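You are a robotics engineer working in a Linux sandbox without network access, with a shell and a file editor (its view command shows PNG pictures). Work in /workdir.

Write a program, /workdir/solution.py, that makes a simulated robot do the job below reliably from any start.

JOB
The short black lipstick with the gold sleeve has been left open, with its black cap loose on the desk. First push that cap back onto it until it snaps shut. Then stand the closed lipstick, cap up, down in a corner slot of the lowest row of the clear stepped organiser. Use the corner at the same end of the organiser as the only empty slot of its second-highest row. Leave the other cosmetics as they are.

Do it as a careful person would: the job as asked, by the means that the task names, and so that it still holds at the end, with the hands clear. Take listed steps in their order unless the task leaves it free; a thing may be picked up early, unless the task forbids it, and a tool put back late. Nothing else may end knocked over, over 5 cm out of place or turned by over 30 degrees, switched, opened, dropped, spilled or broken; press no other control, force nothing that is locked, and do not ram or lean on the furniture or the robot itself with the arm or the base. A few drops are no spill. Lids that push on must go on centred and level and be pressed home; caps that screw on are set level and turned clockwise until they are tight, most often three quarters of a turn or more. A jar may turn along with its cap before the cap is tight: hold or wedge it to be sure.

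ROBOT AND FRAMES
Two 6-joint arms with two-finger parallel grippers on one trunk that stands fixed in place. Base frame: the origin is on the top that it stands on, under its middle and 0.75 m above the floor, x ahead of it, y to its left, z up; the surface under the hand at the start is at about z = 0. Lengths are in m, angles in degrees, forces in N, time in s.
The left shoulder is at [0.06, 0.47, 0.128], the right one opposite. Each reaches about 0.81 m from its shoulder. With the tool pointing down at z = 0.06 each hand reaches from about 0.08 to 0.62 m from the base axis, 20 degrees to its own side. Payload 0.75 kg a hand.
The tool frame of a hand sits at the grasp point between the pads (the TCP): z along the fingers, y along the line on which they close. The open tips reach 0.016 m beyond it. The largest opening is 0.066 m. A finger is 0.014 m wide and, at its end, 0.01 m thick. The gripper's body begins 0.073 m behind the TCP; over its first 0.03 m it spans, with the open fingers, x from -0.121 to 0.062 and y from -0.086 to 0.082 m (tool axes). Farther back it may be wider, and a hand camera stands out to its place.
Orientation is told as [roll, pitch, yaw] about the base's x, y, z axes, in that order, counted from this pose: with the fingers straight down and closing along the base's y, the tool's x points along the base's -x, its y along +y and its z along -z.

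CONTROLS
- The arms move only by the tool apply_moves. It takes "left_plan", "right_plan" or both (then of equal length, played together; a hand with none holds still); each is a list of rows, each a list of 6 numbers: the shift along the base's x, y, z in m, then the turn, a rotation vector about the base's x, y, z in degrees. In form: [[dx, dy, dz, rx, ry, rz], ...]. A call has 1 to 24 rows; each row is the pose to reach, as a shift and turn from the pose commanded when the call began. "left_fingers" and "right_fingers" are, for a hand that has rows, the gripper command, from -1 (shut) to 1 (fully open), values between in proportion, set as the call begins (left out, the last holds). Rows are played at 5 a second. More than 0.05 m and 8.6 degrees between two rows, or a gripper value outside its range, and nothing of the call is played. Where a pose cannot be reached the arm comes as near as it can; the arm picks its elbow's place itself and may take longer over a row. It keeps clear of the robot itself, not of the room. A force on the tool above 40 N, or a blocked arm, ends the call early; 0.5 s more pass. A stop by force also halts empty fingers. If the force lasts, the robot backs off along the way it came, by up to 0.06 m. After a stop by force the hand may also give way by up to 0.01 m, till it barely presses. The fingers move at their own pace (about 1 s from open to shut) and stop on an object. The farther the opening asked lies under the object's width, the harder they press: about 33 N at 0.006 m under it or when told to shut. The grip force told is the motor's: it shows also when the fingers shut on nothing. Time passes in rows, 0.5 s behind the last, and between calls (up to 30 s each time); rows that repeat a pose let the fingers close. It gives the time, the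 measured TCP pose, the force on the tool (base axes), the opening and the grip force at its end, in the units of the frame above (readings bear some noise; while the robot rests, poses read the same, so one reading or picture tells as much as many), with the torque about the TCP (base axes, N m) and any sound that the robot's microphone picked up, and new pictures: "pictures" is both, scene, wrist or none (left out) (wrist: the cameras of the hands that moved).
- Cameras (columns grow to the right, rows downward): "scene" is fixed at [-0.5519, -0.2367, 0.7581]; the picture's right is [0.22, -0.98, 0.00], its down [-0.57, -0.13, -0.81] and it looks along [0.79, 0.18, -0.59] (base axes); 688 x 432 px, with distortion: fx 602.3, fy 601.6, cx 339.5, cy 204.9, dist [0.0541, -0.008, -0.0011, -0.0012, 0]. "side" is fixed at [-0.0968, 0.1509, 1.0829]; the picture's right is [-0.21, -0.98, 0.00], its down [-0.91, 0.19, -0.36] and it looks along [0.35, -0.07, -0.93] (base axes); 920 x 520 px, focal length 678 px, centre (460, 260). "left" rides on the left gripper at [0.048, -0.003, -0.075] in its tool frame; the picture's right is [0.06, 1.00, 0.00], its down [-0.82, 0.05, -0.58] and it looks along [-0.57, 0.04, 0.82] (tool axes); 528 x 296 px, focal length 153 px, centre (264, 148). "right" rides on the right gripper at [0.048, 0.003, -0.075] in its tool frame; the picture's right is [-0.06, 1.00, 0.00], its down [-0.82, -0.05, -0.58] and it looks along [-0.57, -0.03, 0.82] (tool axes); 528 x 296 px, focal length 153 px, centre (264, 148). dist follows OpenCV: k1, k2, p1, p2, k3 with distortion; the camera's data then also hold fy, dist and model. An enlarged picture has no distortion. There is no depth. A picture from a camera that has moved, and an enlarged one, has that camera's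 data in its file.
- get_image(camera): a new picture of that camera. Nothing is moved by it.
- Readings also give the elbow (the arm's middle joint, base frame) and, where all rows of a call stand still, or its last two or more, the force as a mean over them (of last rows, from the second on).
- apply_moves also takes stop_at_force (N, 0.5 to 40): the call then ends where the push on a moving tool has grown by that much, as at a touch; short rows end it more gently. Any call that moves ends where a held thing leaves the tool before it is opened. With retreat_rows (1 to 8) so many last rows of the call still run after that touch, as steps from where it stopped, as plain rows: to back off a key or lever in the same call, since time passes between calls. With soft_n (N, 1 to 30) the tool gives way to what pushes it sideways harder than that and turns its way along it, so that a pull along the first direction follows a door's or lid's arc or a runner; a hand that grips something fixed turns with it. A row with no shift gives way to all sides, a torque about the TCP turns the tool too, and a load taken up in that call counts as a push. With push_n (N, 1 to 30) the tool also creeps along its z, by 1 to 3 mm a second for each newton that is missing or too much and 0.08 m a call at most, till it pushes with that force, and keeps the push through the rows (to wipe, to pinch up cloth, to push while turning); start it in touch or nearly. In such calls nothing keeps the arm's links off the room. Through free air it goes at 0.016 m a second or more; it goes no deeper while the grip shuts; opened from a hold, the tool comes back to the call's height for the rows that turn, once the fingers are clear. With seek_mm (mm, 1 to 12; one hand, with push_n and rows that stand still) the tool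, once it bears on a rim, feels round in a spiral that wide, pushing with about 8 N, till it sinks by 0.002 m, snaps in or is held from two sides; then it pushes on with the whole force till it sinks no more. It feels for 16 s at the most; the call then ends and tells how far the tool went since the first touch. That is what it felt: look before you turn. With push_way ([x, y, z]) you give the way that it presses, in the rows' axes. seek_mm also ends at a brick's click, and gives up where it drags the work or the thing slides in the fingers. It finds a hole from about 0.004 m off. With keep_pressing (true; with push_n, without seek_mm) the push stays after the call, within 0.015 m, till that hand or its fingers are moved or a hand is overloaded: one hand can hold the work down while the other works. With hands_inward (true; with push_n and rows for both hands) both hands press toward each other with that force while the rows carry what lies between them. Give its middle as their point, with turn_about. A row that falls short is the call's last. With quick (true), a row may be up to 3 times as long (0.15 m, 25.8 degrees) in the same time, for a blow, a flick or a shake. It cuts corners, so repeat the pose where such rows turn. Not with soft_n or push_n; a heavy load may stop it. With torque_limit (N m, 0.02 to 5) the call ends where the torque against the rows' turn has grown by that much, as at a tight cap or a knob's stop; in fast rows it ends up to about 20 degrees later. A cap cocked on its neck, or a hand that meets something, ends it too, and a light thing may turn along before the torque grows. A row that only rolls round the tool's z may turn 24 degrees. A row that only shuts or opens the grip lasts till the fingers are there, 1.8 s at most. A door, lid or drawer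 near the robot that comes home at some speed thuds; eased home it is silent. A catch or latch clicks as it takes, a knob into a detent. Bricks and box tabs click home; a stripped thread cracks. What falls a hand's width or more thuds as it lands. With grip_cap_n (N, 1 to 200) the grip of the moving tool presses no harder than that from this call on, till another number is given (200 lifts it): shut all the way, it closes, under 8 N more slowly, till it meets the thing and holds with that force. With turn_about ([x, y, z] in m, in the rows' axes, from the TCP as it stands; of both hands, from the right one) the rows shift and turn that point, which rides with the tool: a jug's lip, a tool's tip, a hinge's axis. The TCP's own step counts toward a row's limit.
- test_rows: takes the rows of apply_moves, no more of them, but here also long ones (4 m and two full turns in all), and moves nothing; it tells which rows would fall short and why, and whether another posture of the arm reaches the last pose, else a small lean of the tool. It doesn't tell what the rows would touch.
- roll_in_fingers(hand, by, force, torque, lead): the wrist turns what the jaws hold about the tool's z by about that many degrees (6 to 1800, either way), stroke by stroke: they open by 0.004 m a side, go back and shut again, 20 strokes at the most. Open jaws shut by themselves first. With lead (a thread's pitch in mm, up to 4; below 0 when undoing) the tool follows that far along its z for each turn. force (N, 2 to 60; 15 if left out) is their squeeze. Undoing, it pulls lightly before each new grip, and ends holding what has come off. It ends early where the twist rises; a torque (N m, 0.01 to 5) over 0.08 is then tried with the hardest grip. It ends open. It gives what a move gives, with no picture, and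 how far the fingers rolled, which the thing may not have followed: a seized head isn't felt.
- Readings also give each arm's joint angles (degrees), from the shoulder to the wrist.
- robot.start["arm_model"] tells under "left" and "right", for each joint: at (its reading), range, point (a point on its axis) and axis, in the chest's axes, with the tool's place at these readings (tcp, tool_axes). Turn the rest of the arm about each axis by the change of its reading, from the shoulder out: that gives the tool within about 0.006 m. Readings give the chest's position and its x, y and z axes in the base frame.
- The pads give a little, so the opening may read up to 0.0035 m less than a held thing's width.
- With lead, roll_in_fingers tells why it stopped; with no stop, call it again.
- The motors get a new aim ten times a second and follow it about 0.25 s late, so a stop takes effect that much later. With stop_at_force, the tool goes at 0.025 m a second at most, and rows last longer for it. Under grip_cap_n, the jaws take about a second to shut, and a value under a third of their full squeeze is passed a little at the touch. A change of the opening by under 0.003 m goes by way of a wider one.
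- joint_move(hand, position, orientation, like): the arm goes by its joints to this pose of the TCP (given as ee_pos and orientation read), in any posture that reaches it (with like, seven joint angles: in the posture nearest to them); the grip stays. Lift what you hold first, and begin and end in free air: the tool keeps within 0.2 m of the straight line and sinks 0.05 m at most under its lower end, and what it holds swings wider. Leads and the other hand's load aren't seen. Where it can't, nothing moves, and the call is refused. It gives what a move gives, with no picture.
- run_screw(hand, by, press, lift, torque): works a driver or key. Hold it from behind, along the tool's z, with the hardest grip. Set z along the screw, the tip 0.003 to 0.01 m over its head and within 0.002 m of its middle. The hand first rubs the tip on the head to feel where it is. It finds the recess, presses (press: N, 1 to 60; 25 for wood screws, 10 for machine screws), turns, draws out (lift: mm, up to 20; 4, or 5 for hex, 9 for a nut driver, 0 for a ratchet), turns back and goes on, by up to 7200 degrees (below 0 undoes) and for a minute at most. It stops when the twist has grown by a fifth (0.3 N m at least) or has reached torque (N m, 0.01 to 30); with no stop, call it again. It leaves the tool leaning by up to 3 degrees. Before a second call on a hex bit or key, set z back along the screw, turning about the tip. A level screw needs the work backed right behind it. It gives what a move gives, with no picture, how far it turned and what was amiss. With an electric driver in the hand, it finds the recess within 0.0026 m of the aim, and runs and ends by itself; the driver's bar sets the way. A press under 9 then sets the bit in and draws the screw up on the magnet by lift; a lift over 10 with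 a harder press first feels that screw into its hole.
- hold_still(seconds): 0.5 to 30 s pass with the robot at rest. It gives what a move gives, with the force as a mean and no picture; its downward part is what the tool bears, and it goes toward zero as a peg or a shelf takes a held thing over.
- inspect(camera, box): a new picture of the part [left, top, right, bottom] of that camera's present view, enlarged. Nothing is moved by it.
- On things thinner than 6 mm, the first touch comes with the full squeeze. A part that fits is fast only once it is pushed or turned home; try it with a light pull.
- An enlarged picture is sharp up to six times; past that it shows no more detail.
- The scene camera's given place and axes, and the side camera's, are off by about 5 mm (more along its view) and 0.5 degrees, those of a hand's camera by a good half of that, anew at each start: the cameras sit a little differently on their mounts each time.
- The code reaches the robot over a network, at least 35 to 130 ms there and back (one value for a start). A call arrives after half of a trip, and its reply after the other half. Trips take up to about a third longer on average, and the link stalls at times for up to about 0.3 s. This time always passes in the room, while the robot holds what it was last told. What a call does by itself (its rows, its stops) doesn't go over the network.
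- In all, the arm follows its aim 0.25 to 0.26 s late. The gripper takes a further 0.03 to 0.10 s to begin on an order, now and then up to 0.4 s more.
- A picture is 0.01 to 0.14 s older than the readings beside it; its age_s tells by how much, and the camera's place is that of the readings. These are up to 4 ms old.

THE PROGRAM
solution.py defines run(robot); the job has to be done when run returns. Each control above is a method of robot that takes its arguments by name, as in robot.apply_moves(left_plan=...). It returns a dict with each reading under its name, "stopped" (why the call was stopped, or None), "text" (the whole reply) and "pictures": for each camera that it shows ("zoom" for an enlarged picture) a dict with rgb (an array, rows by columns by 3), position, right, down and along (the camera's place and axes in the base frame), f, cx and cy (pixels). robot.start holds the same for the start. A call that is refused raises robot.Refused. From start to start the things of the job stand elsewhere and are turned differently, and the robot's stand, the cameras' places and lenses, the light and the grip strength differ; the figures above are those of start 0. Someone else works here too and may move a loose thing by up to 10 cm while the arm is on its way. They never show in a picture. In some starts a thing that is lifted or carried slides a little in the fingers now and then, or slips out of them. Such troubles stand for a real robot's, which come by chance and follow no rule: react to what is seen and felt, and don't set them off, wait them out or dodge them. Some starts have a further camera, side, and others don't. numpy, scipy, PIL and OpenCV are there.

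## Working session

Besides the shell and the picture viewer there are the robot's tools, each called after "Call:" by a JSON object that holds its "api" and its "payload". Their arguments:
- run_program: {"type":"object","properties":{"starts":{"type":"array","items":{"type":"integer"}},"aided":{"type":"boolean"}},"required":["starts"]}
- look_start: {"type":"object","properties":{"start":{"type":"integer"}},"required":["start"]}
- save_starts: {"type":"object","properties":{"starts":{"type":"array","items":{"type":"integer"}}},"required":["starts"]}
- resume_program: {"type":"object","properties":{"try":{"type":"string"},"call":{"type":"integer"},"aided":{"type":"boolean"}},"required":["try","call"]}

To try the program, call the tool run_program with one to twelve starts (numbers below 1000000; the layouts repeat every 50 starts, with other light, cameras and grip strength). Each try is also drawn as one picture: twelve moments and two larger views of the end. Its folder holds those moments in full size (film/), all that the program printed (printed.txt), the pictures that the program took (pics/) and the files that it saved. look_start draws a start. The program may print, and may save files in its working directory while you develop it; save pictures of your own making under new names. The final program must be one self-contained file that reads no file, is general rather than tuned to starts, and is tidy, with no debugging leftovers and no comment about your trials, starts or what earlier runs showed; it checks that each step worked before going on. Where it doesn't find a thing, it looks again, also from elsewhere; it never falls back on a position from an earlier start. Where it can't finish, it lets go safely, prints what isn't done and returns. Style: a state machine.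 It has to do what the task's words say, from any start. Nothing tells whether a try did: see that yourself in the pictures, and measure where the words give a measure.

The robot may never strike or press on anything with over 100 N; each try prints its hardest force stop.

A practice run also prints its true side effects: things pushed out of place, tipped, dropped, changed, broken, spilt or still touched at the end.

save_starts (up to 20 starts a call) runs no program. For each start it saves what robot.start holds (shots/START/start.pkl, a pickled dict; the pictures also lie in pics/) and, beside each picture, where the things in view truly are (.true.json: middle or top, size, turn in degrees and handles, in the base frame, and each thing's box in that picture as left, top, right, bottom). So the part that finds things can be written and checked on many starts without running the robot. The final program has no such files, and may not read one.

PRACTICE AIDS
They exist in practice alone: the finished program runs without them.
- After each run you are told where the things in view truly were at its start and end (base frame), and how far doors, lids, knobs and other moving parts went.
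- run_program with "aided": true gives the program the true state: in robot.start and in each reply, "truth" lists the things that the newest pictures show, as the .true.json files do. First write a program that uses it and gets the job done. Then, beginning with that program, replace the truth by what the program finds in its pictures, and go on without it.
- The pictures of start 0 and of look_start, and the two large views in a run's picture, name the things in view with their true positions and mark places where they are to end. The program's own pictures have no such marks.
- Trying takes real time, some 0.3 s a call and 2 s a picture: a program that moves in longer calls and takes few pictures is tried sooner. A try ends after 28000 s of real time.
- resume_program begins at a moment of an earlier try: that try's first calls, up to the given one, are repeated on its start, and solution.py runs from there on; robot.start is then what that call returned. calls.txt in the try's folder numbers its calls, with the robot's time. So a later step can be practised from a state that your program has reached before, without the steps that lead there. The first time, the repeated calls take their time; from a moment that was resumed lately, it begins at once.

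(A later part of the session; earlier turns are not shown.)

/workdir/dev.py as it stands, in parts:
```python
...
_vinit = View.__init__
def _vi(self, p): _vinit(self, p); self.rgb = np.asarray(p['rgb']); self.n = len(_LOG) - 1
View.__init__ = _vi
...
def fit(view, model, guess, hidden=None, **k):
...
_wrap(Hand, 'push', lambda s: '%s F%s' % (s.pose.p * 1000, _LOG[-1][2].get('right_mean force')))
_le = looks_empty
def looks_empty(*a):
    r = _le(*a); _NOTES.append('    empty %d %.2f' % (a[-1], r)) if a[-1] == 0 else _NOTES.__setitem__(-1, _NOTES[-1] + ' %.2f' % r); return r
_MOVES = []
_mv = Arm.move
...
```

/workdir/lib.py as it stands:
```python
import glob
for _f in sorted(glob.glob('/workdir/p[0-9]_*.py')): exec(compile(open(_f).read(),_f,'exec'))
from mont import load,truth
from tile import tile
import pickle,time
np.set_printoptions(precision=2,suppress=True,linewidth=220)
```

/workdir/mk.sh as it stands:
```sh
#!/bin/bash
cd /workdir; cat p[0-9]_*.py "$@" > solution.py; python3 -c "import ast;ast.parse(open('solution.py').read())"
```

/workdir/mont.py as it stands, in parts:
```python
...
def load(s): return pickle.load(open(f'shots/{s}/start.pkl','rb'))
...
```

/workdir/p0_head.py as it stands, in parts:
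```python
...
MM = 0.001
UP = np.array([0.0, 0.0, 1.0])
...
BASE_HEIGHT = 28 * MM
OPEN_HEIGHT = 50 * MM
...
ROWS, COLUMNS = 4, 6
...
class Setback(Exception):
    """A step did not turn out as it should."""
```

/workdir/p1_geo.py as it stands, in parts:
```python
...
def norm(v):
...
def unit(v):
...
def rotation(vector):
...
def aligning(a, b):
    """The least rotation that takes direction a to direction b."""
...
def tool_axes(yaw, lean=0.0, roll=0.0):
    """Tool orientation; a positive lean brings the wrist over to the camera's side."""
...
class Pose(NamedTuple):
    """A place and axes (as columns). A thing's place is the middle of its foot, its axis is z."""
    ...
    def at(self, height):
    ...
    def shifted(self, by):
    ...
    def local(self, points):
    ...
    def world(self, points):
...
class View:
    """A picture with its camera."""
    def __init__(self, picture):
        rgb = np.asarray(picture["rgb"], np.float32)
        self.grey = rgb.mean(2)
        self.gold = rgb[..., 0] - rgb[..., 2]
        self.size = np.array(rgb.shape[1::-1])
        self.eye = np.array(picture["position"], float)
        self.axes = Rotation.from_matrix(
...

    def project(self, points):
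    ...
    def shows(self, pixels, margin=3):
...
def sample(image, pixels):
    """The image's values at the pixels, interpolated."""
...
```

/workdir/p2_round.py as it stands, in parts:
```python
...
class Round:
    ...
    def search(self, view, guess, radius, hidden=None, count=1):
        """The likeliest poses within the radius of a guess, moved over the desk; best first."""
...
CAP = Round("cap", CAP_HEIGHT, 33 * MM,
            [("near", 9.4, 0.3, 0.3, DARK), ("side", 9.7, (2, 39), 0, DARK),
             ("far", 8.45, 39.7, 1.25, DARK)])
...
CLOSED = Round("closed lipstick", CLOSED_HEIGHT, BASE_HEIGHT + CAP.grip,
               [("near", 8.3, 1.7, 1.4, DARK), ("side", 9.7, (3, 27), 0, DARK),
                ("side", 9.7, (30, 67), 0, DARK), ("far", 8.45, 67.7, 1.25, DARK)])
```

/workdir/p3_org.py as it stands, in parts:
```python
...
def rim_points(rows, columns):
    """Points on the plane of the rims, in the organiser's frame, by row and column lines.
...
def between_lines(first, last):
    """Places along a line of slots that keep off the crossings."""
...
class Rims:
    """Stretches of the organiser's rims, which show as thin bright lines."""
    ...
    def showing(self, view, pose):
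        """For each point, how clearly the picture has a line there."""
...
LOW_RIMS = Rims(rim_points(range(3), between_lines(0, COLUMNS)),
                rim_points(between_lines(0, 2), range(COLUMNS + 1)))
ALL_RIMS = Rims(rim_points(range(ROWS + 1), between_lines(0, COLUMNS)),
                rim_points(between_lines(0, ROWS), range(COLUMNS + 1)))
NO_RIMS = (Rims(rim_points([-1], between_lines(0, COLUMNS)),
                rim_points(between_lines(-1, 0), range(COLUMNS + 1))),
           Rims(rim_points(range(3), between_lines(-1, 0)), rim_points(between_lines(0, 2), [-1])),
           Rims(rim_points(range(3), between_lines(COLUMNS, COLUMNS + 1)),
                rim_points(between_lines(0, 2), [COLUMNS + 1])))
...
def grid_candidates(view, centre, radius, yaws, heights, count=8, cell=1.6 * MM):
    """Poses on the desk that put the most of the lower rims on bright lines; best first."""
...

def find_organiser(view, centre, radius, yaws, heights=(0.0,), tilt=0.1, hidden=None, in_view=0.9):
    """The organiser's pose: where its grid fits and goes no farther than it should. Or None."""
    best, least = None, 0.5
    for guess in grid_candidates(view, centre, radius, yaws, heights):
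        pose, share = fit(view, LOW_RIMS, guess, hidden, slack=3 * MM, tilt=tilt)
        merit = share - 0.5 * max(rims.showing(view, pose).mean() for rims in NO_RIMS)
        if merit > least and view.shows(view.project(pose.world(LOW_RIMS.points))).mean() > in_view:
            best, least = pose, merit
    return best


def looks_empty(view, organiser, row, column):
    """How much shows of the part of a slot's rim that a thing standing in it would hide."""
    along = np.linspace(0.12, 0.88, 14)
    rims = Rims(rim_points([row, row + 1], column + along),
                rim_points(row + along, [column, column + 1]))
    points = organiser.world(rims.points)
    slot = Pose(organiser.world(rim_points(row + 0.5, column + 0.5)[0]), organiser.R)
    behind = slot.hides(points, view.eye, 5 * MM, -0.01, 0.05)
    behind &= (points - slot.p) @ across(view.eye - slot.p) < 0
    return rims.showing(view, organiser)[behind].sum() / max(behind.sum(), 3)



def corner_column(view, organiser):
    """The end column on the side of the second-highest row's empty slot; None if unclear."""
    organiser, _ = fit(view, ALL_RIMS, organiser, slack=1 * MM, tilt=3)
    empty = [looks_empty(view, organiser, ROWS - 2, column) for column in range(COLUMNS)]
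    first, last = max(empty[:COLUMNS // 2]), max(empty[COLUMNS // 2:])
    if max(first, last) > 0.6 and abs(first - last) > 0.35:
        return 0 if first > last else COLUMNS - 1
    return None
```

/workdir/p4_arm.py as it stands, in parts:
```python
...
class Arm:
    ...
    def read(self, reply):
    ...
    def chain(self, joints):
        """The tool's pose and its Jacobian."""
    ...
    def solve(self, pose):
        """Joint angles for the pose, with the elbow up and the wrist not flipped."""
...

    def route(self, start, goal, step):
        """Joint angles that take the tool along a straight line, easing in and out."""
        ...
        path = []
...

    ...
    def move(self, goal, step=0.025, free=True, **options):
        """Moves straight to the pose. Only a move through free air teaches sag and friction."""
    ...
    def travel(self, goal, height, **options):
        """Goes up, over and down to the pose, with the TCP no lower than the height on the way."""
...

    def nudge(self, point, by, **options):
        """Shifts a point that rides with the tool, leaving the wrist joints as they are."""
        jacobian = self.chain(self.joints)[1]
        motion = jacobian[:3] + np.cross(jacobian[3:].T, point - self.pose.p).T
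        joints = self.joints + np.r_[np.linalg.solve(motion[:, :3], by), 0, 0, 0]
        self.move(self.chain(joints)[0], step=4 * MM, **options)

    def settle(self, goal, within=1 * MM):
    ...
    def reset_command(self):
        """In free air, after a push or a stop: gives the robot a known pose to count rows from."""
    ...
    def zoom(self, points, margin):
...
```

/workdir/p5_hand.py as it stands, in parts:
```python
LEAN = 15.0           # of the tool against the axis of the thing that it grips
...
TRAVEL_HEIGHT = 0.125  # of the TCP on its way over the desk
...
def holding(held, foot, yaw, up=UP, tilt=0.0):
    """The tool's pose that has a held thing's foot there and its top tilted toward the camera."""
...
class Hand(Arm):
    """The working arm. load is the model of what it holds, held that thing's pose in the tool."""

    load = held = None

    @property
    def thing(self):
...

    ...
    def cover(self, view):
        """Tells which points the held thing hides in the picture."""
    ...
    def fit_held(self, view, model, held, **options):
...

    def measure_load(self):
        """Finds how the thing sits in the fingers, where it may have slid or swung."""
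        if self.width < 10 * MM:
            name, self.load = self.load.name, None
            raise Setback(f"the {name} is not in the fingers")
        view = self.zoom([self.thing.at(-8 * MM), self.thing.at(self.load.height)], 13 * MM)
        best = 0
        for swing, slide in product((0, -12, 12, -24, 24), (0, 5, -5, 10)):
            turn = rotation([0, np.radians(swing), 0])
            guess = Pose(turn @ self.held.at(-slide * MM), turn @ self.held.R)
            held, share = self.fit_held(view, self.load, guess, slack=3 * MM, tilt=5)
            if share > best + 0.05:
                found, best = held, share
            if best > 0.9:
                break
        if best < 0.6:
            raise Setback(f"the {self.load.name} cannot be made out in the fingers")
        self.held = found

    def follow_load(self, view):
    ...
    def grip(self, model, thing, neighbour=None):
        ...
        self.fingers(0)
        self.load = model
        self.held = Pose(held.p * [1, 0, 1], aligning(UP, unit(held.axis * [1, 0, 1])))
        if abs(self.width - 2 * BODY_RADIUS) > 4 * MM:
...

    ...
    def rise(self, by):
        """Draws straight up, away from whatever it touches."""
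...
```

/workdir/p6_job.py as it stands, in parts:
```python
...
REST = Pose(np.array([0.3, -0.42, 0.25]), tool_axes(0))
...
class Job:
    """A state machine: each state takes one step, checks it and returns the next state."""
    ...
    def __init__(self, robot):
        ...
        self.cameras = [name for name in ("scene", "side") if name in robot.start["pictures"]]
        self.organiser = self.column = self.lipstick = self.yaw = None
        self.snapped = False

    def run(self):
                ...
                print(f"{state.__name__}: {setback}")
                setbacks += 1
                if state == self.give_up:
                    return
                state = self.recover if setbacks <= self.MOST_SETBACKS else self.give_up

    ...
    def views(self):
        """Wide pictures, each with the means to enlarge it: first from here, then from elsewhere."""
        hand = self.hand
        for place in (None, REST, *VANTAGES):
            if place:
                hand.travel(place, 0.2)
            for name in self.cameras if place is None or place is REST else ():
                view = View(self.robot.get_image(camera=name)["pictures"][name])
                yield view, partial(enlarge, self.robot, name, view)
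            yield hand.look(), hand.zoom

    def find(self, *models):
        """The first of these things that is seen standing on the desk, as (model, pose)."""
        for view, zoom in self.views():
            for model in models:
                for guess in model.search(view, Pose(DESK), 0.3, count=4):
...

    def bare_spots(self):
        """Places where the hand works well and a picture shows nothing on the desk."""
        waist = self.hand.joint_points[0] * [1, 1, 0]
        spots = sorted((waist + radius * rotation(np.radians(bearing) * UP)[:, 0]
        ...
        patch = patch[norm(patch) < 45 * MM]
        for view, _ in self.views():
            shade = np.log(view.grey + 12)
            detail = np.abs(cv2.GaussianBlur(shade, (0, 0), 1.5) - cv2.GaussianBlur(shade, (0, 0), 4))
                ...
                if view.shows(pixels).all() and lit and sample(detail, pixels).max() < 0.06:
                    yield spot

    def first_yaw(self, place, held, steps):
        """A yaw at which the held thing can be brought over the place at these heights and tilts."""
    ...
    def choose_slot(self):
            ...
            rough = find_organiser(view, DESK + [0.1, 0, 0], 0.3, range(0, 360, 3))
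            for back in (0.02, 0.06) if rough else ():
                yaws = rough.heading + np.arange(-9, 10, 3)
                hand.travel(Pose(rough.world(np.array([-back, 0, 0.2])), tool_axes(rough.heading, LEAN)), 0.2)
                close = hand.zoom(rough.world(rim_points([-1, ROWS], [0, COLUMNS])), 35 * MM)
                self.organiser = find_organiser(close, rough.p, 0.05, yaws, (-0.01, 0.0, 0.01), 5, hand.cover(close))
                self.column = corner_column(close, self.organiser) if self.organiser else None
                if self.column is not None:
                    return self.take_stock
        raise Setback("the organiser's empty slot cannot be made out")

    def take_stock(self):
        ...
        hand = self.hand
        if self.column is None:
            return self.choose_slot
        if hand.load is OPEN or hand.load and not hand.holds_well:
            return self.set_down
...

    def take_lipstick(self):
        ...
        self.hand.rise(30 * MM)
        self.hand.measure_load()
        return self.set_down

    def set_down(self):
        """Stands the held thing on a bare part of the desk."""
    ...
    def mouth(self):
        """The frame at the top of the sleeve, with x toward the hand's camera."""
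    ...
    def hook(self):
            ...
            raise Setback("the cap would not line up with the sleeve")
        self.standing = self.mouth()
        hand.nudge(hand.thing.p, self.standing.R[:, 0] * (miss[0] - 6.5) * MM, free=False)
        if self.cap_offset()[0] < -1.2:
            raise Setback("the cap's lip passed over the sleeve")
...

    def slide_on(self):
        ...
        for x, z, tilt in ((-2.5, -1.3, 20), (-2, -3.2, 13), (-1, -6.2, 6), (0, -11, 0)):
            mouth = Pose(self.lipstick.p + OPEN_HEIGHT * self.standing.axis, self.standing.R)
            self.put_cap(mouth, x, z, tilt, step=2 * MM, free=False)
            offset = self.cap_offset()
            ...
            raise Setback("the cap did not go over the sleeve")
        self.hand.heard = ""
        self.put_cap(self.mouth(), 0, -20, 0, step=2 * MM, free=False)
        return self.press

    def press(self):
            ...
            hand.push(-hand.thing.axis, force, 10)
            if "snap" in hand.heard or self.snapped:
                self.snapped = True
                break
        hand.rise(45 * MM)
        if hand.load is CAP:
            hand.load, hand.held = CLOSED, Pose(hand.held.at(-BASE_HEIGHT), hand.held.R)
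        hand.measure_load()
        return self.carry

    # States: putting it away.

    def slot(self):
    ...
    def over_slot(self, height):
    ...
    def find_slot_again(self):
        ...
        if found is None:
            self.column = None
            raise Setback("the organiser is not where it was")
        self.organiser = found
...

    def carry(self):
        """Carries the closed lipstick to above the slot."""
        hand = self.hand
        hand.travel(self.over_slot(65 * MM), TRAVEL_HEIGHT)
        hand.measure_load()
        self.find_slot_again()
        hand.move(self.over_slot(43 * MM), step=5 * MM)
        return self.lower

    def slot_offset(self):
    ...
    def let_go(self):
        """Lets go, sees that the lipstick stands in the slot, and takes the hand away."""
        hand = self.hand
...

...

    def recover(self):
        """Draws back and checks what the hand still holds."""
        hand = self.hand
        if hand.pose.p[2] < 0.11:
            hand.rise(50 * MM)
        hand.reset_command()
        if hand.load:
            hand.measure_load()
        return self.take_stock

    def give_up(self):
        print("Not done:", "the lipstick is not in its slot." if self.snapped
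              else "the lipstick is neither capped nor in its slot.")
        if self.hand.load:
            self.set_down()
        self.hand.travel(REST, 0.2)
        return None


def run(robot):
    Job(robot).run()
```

```bash
cd /workdir && python3 - <<'E'
import re
def sub(f,a,b,n=1):
    s=open(f).read(); assert s.count(a)==n,(f,a,s.count(a)); open(f,'w').write(s.replace(a,b))
sub('p1_geo.py','''        rgb = np.asarray(picture["rgb"], np.float32)
        self.grey = rgb.mean(2)
        self.gold = rgb[..., 0] - rgb[..., 2]
        self.size = np.array(rgb.shape[1::-1])
''','''        self.rgb = np.asarray(picture["rgb"], np.float32)
        self.grey = self.rgb.mean(2)
        self.gold = self.rgb[..., 0] - self.rgb[..., 2]
        self.size = np.array(self.grey.shape[::-1])
''')
sub('dev.py',"self.rgb = np.asarray(p['rgb']); ","")
s=open('p3_org.py').read()
s=s.replace('''ALL_RIMS = Rims(rim_points(range(ROWS + 1), between_lines(0, COLUMNS)),
                rim_points(between_lines(0, ROWS), range(COLUMNS + 1)))
''','')
s=s[:s.index('def find_organiser')]+'''def find_organiser(view, centre, radius, yaws, heights=(0.0,), tilt=0.1, hidden=None,
                   in_view=0.9, least=0.5):
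    """The organiser's pose: where its grid fits and goes no farther than it should. Or None."""
    best = None
    for guess, shift in product(grid_candidates(view, centre, radius, yaws, heights), (0, 3, -3)):
        guess = guess.shifted(shift * MM * guess.R[:, 0])
        pose, share = fit(view, LOW_RIMS, guess, hidden, slack=3 * MM, tilt=tilt)
        merit = share - 0.5 * max(rims.showing(view, pose).mean() for rims in NO_RIMS)
        if merit > least and view.shows(view.project(pose.world(LOW_RIMS.points))).mean() > in_view:
            best, least = pose, merit
    return best


def corner_column(view, organiser):
    """The end column on the side of the second-highest row's only empty slot; None if unclear.

    A thing shows its foot in the front half of its slot; an empty slot looks like the lower ones.
    """
    channels = cv2.split(np.log(cv2.GaussianBlur(view.rgb, (0, 0), 1) + 12))

    def colours(row, column):
        points = rim_points(row + np.linspace(0.1, 0.55, 10), column + np.linspace(0.2, 0.8, 12))
        pixels = view.project(organiser.world(points))
        return np.stack([sample(channel, pixels) for channel in channels], -1)

    tints = []
    for column in range(COLUMNS):
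        change = colours(ROWS - 2, column) - np.median(colours(ROWS - 3, column), 0)
        tints.append(np.percentile(np.maximum(np.ptp(change, axis=1), np.abs(change.mean(1)) / 5), 75))
    palest, next_palest = sorted(tints)[:2]
    if palest > 0.08 or next_palest < 2 * palest + 0.02:
        return None
    return 0 if np.argmin(tints) < COLUMNS / 2 else COLUMNS - 1

'''
open('p3_org.py','w').write(s)
sub('p4_arm.py','''    def nudge(self, point, by, **options):
        """Shifts a point that rides with the tool, leaving the wrist joints as they are."""
        jacobian = self.chain(self.joints)[1]
        motion = jacobian[:3] + np.cross(jacobian[3:].T, point - self.pose.p).T
        joints = self.joints + np.r_[np.linalg.solve(motion[:, :3], by), 0, 0, 0]
        self.move(self.chain(joints)[0], step=4 * MM, **options)
''','''    def nudge(self, point, by, **options):
        self.move(self.nudged(self.joints, point, by), step=4 * MM, **options)
''')
sub('p4_arm.py','''    def route(self, start''','''    def nudged(self, joints, point, by):
        """The pose that shifts a point which rides with the tool, and leaves the wrist joints."""
        tool, jacobian = self.chain(joints)
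        motion = jacobian[:3] + np.cross(jacobian[3:].T, point - tool.p).T
        return self.chain(joints + np.r_[np.linalg.solve(motion[:, :3], by), 0, 0, 0])[0]

    def route(self, start''')
sub('p5_hand.py','''    def measure_load(self):
        """Finds how the thing sits in the fingers, where it may have slid or swung."""
        if self.width < 10 * MM:
            name, self.load = self.load.name, None
            raise Setback(f"the {name} is not in the fingers")
        view = self.zoom([self.thing.at(-8 * MM), self.thing.at(self.load.height)], 13 * MM)
        best = 0
        for swing, slide in product((0, -12, 12, -24, 24), (0, 5, -5, 10)):
            turn = rotation([0, np.radians(swing), 0])
            guess = Pose(turn @ self.held.at(-slide * MM), turn @ self.held.R)
            held, share = self.fit_held(view, self.load, guess, slack=3 * MM, tilt=5)
            if share > best + 0.05:
                found, best = held, share
            if best > 0.9:
                break
        if best < 0.6:
            raise Setback(f"the {self.load.name} cannot be made out in the fingers")
        self.held = found
''','''    def measure_load(self, model=None):
        """Finds how the thing sits in the fingers; model is what it should have become by now."""
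        model = model or self.load
        if self.width < 10 * MM:
            self.load = None
            raise Setback(f"the {model.name} is not in the fingers")
        foot = self.load.height - model.height
        view = self.zoom([self.thing.at(foot - 8 * MM), self.thing.at(self.load.height)], 13 * MM)
        best = 0
        for swing, slide in product((0, -12, 12, -24, 24), (0, 5, -5, 10)):
            turn = rotation([0, np.radians(swing), 0])
            guess = Pose(turn @ self.held.at(foot - slide * MM), turn @ self.held.R)
            held, share = self.fit_held(view, model, guess, slack=3 * MM, tilt=5)
            if share > best + 0.05:
                found, best = held, share
            if best > 0.9:
                break
        if best < 0.65:
            raise Setback(f"the {model.name} cannot be made out in the fingers")
        self.load, self.held = model, found
''')
E
cat > o8.py <<'E'
from lib import *
import re
V=pickle.load(open('orgviews2.pkl','rb'))
res=[]
for k,(d,i,p,r,c) in enumerate(V):
    rough=Pose(*r); view=View(p)
    org=find_organiser(view,rough.p,0.05,rough.heading+np.arange(-9,10,3),(-0.01,0,0.01),5,least=0.75)
    res.append(corner_column(view,org) if org else 'x')
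print(res)
# would the closed model be taken for a lone cap?
class R: 
    pass
for d in sorted(glob.glob('runs/023_start*'))[:8]:
    L=pickle.load(open(d+'/log.pkl','rb')); notes=open(d+'/notes.txt').read().split('\n')
    r=R(); r.start=L[0][2]; h=Hand(r,'right'); out=[]
    for l in notes:
        m=re.match(r'#(\d+) t=\d+ (measure_load|spot|cap_offset)',l)
        mm=re.search(r'held P\[(.*?)\] ax\[(.*?)\].*cap=',l)
        if mm: h.held=Pose(np.array(mm[1].split(),float)*MM,aligning(UP,unit(np.r_[np.radians(np.array(mm[2].split(),float)),-0.965])))
        if m and h.held and ('cap=' in l and 'measure' in l or 'spot' in l and 'open=' in l):
            view=View(L[int(m[1])][2]['pictures']['zoom']); h.load=CAP; h.width=0.019; h.zoom=lambda *a:view; keep=h.held
            shares=[]; fh=h.fit_held
            def f(*a,**k):
                p,s=Hand.fit_held(h,*a,**k); shares.append((s,p.p@p.axis,norm(p.p-keep.at(-BASE_HEIGHT)))); return p,s
            h.fit_held=f
            try: h.measure_load(CLOSED)
            except Setback: pass
            h.held=keep; b=max(shares); out.append('%s %.2f(%.0f)'%(m[2][:4],b[0],b[2]*1000))
    print(d[5:],out)
E
python3 o8.py
```

```text
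[0, 0, 0, 0, 0, 0, 0, 0, 0, 0, 0, 0, 0, 0, 0, 0, 0, 0, 0, 0, 0, 0, 0, 0, 0, 0, 0, 0, 0, 0, 0, 0, 0, 0, 0, 0]
023_start12 ['meas 0.64(27)', 'meas 0.75(28)', 'spot 1.00(26)', 'spot 1.00(27)']
023_start13 ['meas 1.00(27)', 'meas 1.00(27)', 'spot 1.00(27)', 'spot 0.78(27)']
023_start14 ['meas 0.93(28)', 'meas 0.93(28)', 'spot 0.94(26)', 'spot 0.96(27)']
023_start15 ['meas 0.79(27)', 'meas 0.81(27)', 'spot 0.95(26)', 'spot 0.88(26)']
023_start17 ['meas 0.70(28)', 'meas 0.67(28)', 'spot 1.00(26)', 'spot 0.60(23)']
023_start18 ['meas 1.00(27)', 'meas 0.67(31)', 'spot 1.00(26)', 'spot 0.98(27)']
023_start19 ['meas 0.94(26)', 'meas 1.00(27)', 'spot 1.00(26)', 'spot 0.81(27)']
023_start20 ['meas 1.00(27)', 'meas 0.98(27)', 'spot 0.98(26)', 'spot 0.87(26)']
```

```bash
cd /workdir && python3 - <<'E'
def sub(f,a,b,n=1):
    s=open(f).read(); assert s.count(a)==n,(f,a,s.count(a)); open(f,'w').write(s.replace(a,b))
sub('p5_hand.py','''            if share > best + 0.05:
''','''            if share > best + 0.05 and abs(self.held.local(held.p)[2] - foot) < 14 * MM:
''')
sub('p5_hand.py','''    """The working arm. load is the model of what it holds, held that thing's pose in the tool."""

    load = held = None
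''','''    """The working arm. load is the model of what it holds, held that thing's pose in the tool,
    and origin the place on the desk where that stood."""

    load = held = origin = None
''')
sub('p5_hand.py','''        self.load = model
''','''        self.load, self.origin = model, thing.p * [1, 1, 0]
''')
f='p6_job.py'
sub(f,'''        self.organiser = self.column = self.lipstick = self.yaw = None
        self.snapped = False
''','''        self.organiser = self.column = None
        self.lipstick = self.yaw = self.upright = None

    @property
    def snapped(self):
        return "snap" in self.hand.heard
''')
sub(f,'''                setbacks += 1
                if state == self.give_up:
                    return
''','''                setbacks += 1
''')
sub(f,'''        """Places where the hand works well and a picture shows nothing on the desk."""
''','''        """Places that suit the hand and where a picture shows nothing; last, the load's own."""
''')
sub(f,'''                    yield spot
''','''                    yield spot
        yield self.hand.origin
''')
sub(f,'''            for back in (0.02, 0.06) if rough else ():
                yaws = rough.heading + np.arange(-9, 10, 3)
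                hand.travel(Pose(rough.world(np.array([-back, 0, 0.2])), tool_axes(rough.heading, LEAN)), 0.2)
                close = hand.zoom(rough.world(rim_points([-1, ROWS], [0, COLUMNS])), 35 * MM)
                self.organiser = find_organiser(close, rough.p, 0.05, yaws, (-0.01, 0.0, 0.01), 5, hand.cover(close))
                self.column = corner_column(close, self.organiser) if self.organiser else None
                if self.column is not None:
                    return self.take_stock
''','''            for x in (-0.02, 0.01) if rough else ():
                place = rough.world(np.array([x, 0, 0.2]))
                hand.travel(Pose(place, tool_axes(rough.heading, LEAN)), 0.2)
                close = hand.zoom(rough.world(rim_points([-1, ROWS], [0, COLUMNS])), 35 * MM)
                found = find_organiser(close, rough.p, 0.05, rough.heading + np.arange(-9, 10, 3),
                                       (-0.01, 0.0, 0.01), 5, hand.cover(close), least=0.75)
                if found and self.column is None:
                    self.column = corner_column(close, found)
                if found and self.column is not None:
                    self.organiser = found
                    return self.take_stock
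''')
sub(f,'''        if self.column is None:
            return self.choose_slot
''','''        if self.organiser is None:
            return self.choose_slot
''')
sub(f,"for view, zoom in self.views():\n            rough","for view, _ in self.views():\n            rough")
sub(f,'''        hand.measure_load()
        hand.move(holding(hand.held, spot + 12 * MM * UP, yaw), step=0.008, free=False)
''','''        with suppress(Setback):
            hand.measure_load()
        hand.move(holding(hand.held, spot + 12 * MM * UP, yaw), step=0.008, free=False)
''')
sub(f,'''        self.standing = self.mouth()
        hand.nudge(hand.thing.p, self.standing.R[:, 0] * (miss[0] - 6.5) * MM, free=False)
''','''        self.upright = self.mouth().R
        hand.nudge(hand.thing.p, self.upright[:, 0] * (miss[0] - 6.5) * MM, free=False)
''')
sub(f,'''            mouth = Pose(self.lipstick.p + OPEN_HEIGHT * self.standing.axis, self.standing.R)
''','''            mouth = Pose(self.lipstick.p + OPEN_HEIGHT * self.upright[:, 2], self.upright)
''')
sub(f,'''        self.hand.heard = ""
''','')
sub(f,'''            if "snap" in hand.heard or self.snapped:
                self.snapped = True
                break
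        hand.rise(45 * MM)
        if hand.load is CAP:
            hand.load, hand.held = CLOSED, Pose(hand.held.at(-BASE_HEIGHT), hand.held.R)
        hand.measure_load()
        return self.carry
''','''            if self.snapped:
                break
        hand.rise(45 * MM)
        hand.measure_load(CLOSED)
        return self.take_stock
''')
sub(f,'''            self.column = None
            raise Setback("the organiser''','''            self.organiser = None
            raise Setback("the organiser''')
sub(f,'''        hand.travel(self.over_slot(65 * MM), TRAVEL_HEIGHT)
        hand.measure_load()
        self.find_slot_again()
        hand.move(self.over_slot(43 * MM), step=5 * MM)
        return self.lower
''','''        for height in (125 * MM, 65 * MM):
            pose = self.over_slot(height)
            hand.travel(pose, pose.p[2])
            hand.measure_load()
            self.find_slot_again()
        slot, low = self.slot(), hand.solve(self.over_slot(8 * MM))
        hand.move(hand.nudged(low, slot.at(8 * MM), 35 * MM * slot.axis), step=5 * MM)
        return self.lower
''')
sub(f,'''        """Carries the closed lipstick to above the slot."""
''','''        """Carries the closed lipstick to above the slot, held so that it arrives upright below."""
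''')
sub(f,'''        hand = self.hand
        for _ in range(14):
            offset = self.slot_offset()
            height, aside = offset[2], norm(offset[:2])
            if height < 2 * MM and aside < 3.5 * MM:
                return self.let_go
            down = 0 if aside > (1.3 if height > 25 * MM else 2) * MM else min(height + 0.5 * MM, 13 * MM)
''','''        hand, aimed_at = self.hand, np.inf
        for _ in range(14):
            offset = self.slot_offset()
            height, aside = offset[2], norm(offset[:2])
            landed = height < 1.5 * MM or aimed_at + 1.5 * MM < height < 5 * MM
            if landed and aside < 3.5 * MM:
                return self.let_go
            centred = aside < (1.3 if height > 25 * MM else 2 if height > 8 * MM else 3.5) * MM
            down = min(height + 0.5 * MM, 13 * MM) if centred else 0
            aimed_at = height - down
''')
sub(f,'''        hand.rise(45 * MM)
        lipstick, share = fit(self.find_slot_again(), CLOSED, self.slot(), slack=4 * MM)
        if share < 0.5 or norm(lipstick.p - self.slot().p) > 6 * MM:
            raise Setback("the lipstick does not stand in the slot")
        hand.travel(REST, 0.2)
        print("Done: the lipstick is capped and stands in the corner slot.")
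        return None
''','''        for lift in (45 * MM, 20 * MM, 20 * MM):
            hand.rise(lift)
            lipstick, share = fit(self.find_slot_again(), CLOSED, self.slot(), slack=4 * MM)
            if share > 0.5 and (np.abs(self.slot().local(lipstick.p)) < np.array([5, 5, 9]) * MM).all():
                return self.finish
        raise Setback("the lipstick does not stand in the slot")

    def finish(self):
        print("Done: the lipstick is capped and stands in the corner slot.")
        with suppress(Setback, self.robot.Refused):
            self.hand.travel(REST, 0.2)
''')
sub(f,'''"""Lets go, sees that the lipstick stands in the slot, and takes the hand away."""''','''"""Lets go, draws back and sees that the lipstick stands in the slot."""''')
s=open(f).read()
s=s[:s.index('    def recover(self):')]+'''    def recover(self):
        """Draws back and checks what the hand still holds."""
        hand = self.hand
        if hand.pose.p[2] < 0.11:
            hand.rise(50 * MM)
        hand.reset_command()
        if hand.load is None:
            return self.take_stock
        for model in (CLOSED, CAP) if hand.load is CAP else (hand.load,):
            with suppress(Setback):
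                hand.measure_load(model)
                return self.take_stock
            if hand.load is None:
                return self.take_stock
        return self.set_down

    def give_up(self):
        """Puts down what the hand holds and takes the hand away."""
        print("Not done: the lipstick is", "capped, but not" if self.snapped else "neither capped nor",
              "in its slot.")
        for _ in range(3):
            with suppress(Setback, self.robot.Refused):
                self.hand.rise(30 * MM)
                if self.hand.load:
                    self.set_down()
                self.hand.travel(REST, 0.2)
                return


def run(robot):
    Job(robot).run()
'''
open(f,'w').write(s)
s=open('dev.py').read()
a=s.index('_le = looks_empty'); b=s.index('_MOVES = []')
s=s[:a]+s[b:]
open('dev.py','w').write(s)
E
sed -i 's/shares.append((s,p.p@p.axis,norm(p.p-keep.at(-BASE_HEIGHT))))/shares.append((s*(abs(keep.local(p.p)[2]+BASE_HEIGHT)<14*MM),p.p@p.axis,norm(p.p-keep.at(-BASE_HEIGHT))))/' o8.py; sed -i 's/^for k,(d,i,p,r,c) in enumerate(V):/for k,(d,i,p,r,c) in enumerate(V[:1]):/' o8.py; python3 o8.py; ./mk.sh dev.py
```

```text
[0]
023_start12 ['meas 0.49(16)', 'meas 0.55(15)', 'spot 0.63(16)', 'spot 0.48(16)']
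023_start13 ['meas 0.43(6)', 'meas 0.73(19)', 'spot 0.95(15)', 'spot 0.51(16)']
023_start14 ['meas 0.49(17)', 'meas 0.58(17)', 'spot 0.61(17)', 'spot 0.56(17)']
023_start15 ['meas 0.55(16)', 'meas 0.58(16)', 'spot 0.66(17)', 'spot 0.64(15)']
023_start17 ['meas 0.58(16)', 'meas 0.55(16)', 'spot 0.54(16)', 'spot 0.60(23)']
023_start18 ['meas 0.69(16)', 'meas 0.55(16)', 'spot 0.58(16)', 'spot 0.50(11)']
023_start19 ['meas 0.58(18)', 'meas 0.57(16)', 'spot 0.62(16)', 'spot 0.60(16)']
023_start20 ['meas 0.65(15)', 'meas 0.69(15)', 'spot 0.93(15)', 'spot 0.55(18)']
```

```bash
cd /workdir && for d in runs/02[123]_start*; do grep -A1 ' push ' $d/notes.txt | grep -o 'clos=.*'; done | sort | tr '\n' ' '; python3 - <<'E'
def sub(f,a,b,n=1):
    s=open(f).read(); assert s.count(a)==n,(f,a,s.count(a)); open(f,'w').write(s.replace(a,b))
sub('/workdir/p5_hand.py','if best < 0.65:','if best < (0.6 if model is self.load else 0.85):')
E
./mk.sh dev.py
```

```text
clos=0.93 clos=0.95 clos=0.96 clos=0.96 clos=0.98 clos=0.98 clos=0.98 clos=0.98 clos=0.98 clos=0.99 clos=0.99 clos=0.99 clos=1.00 clos=1.00 clos=1.00 clos=1.00 clos=1.00 clos=1.00 clos=1.00 clos=1.00 clos=1.00 clos=1.00 clos=1.00 clos=1.00 
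```

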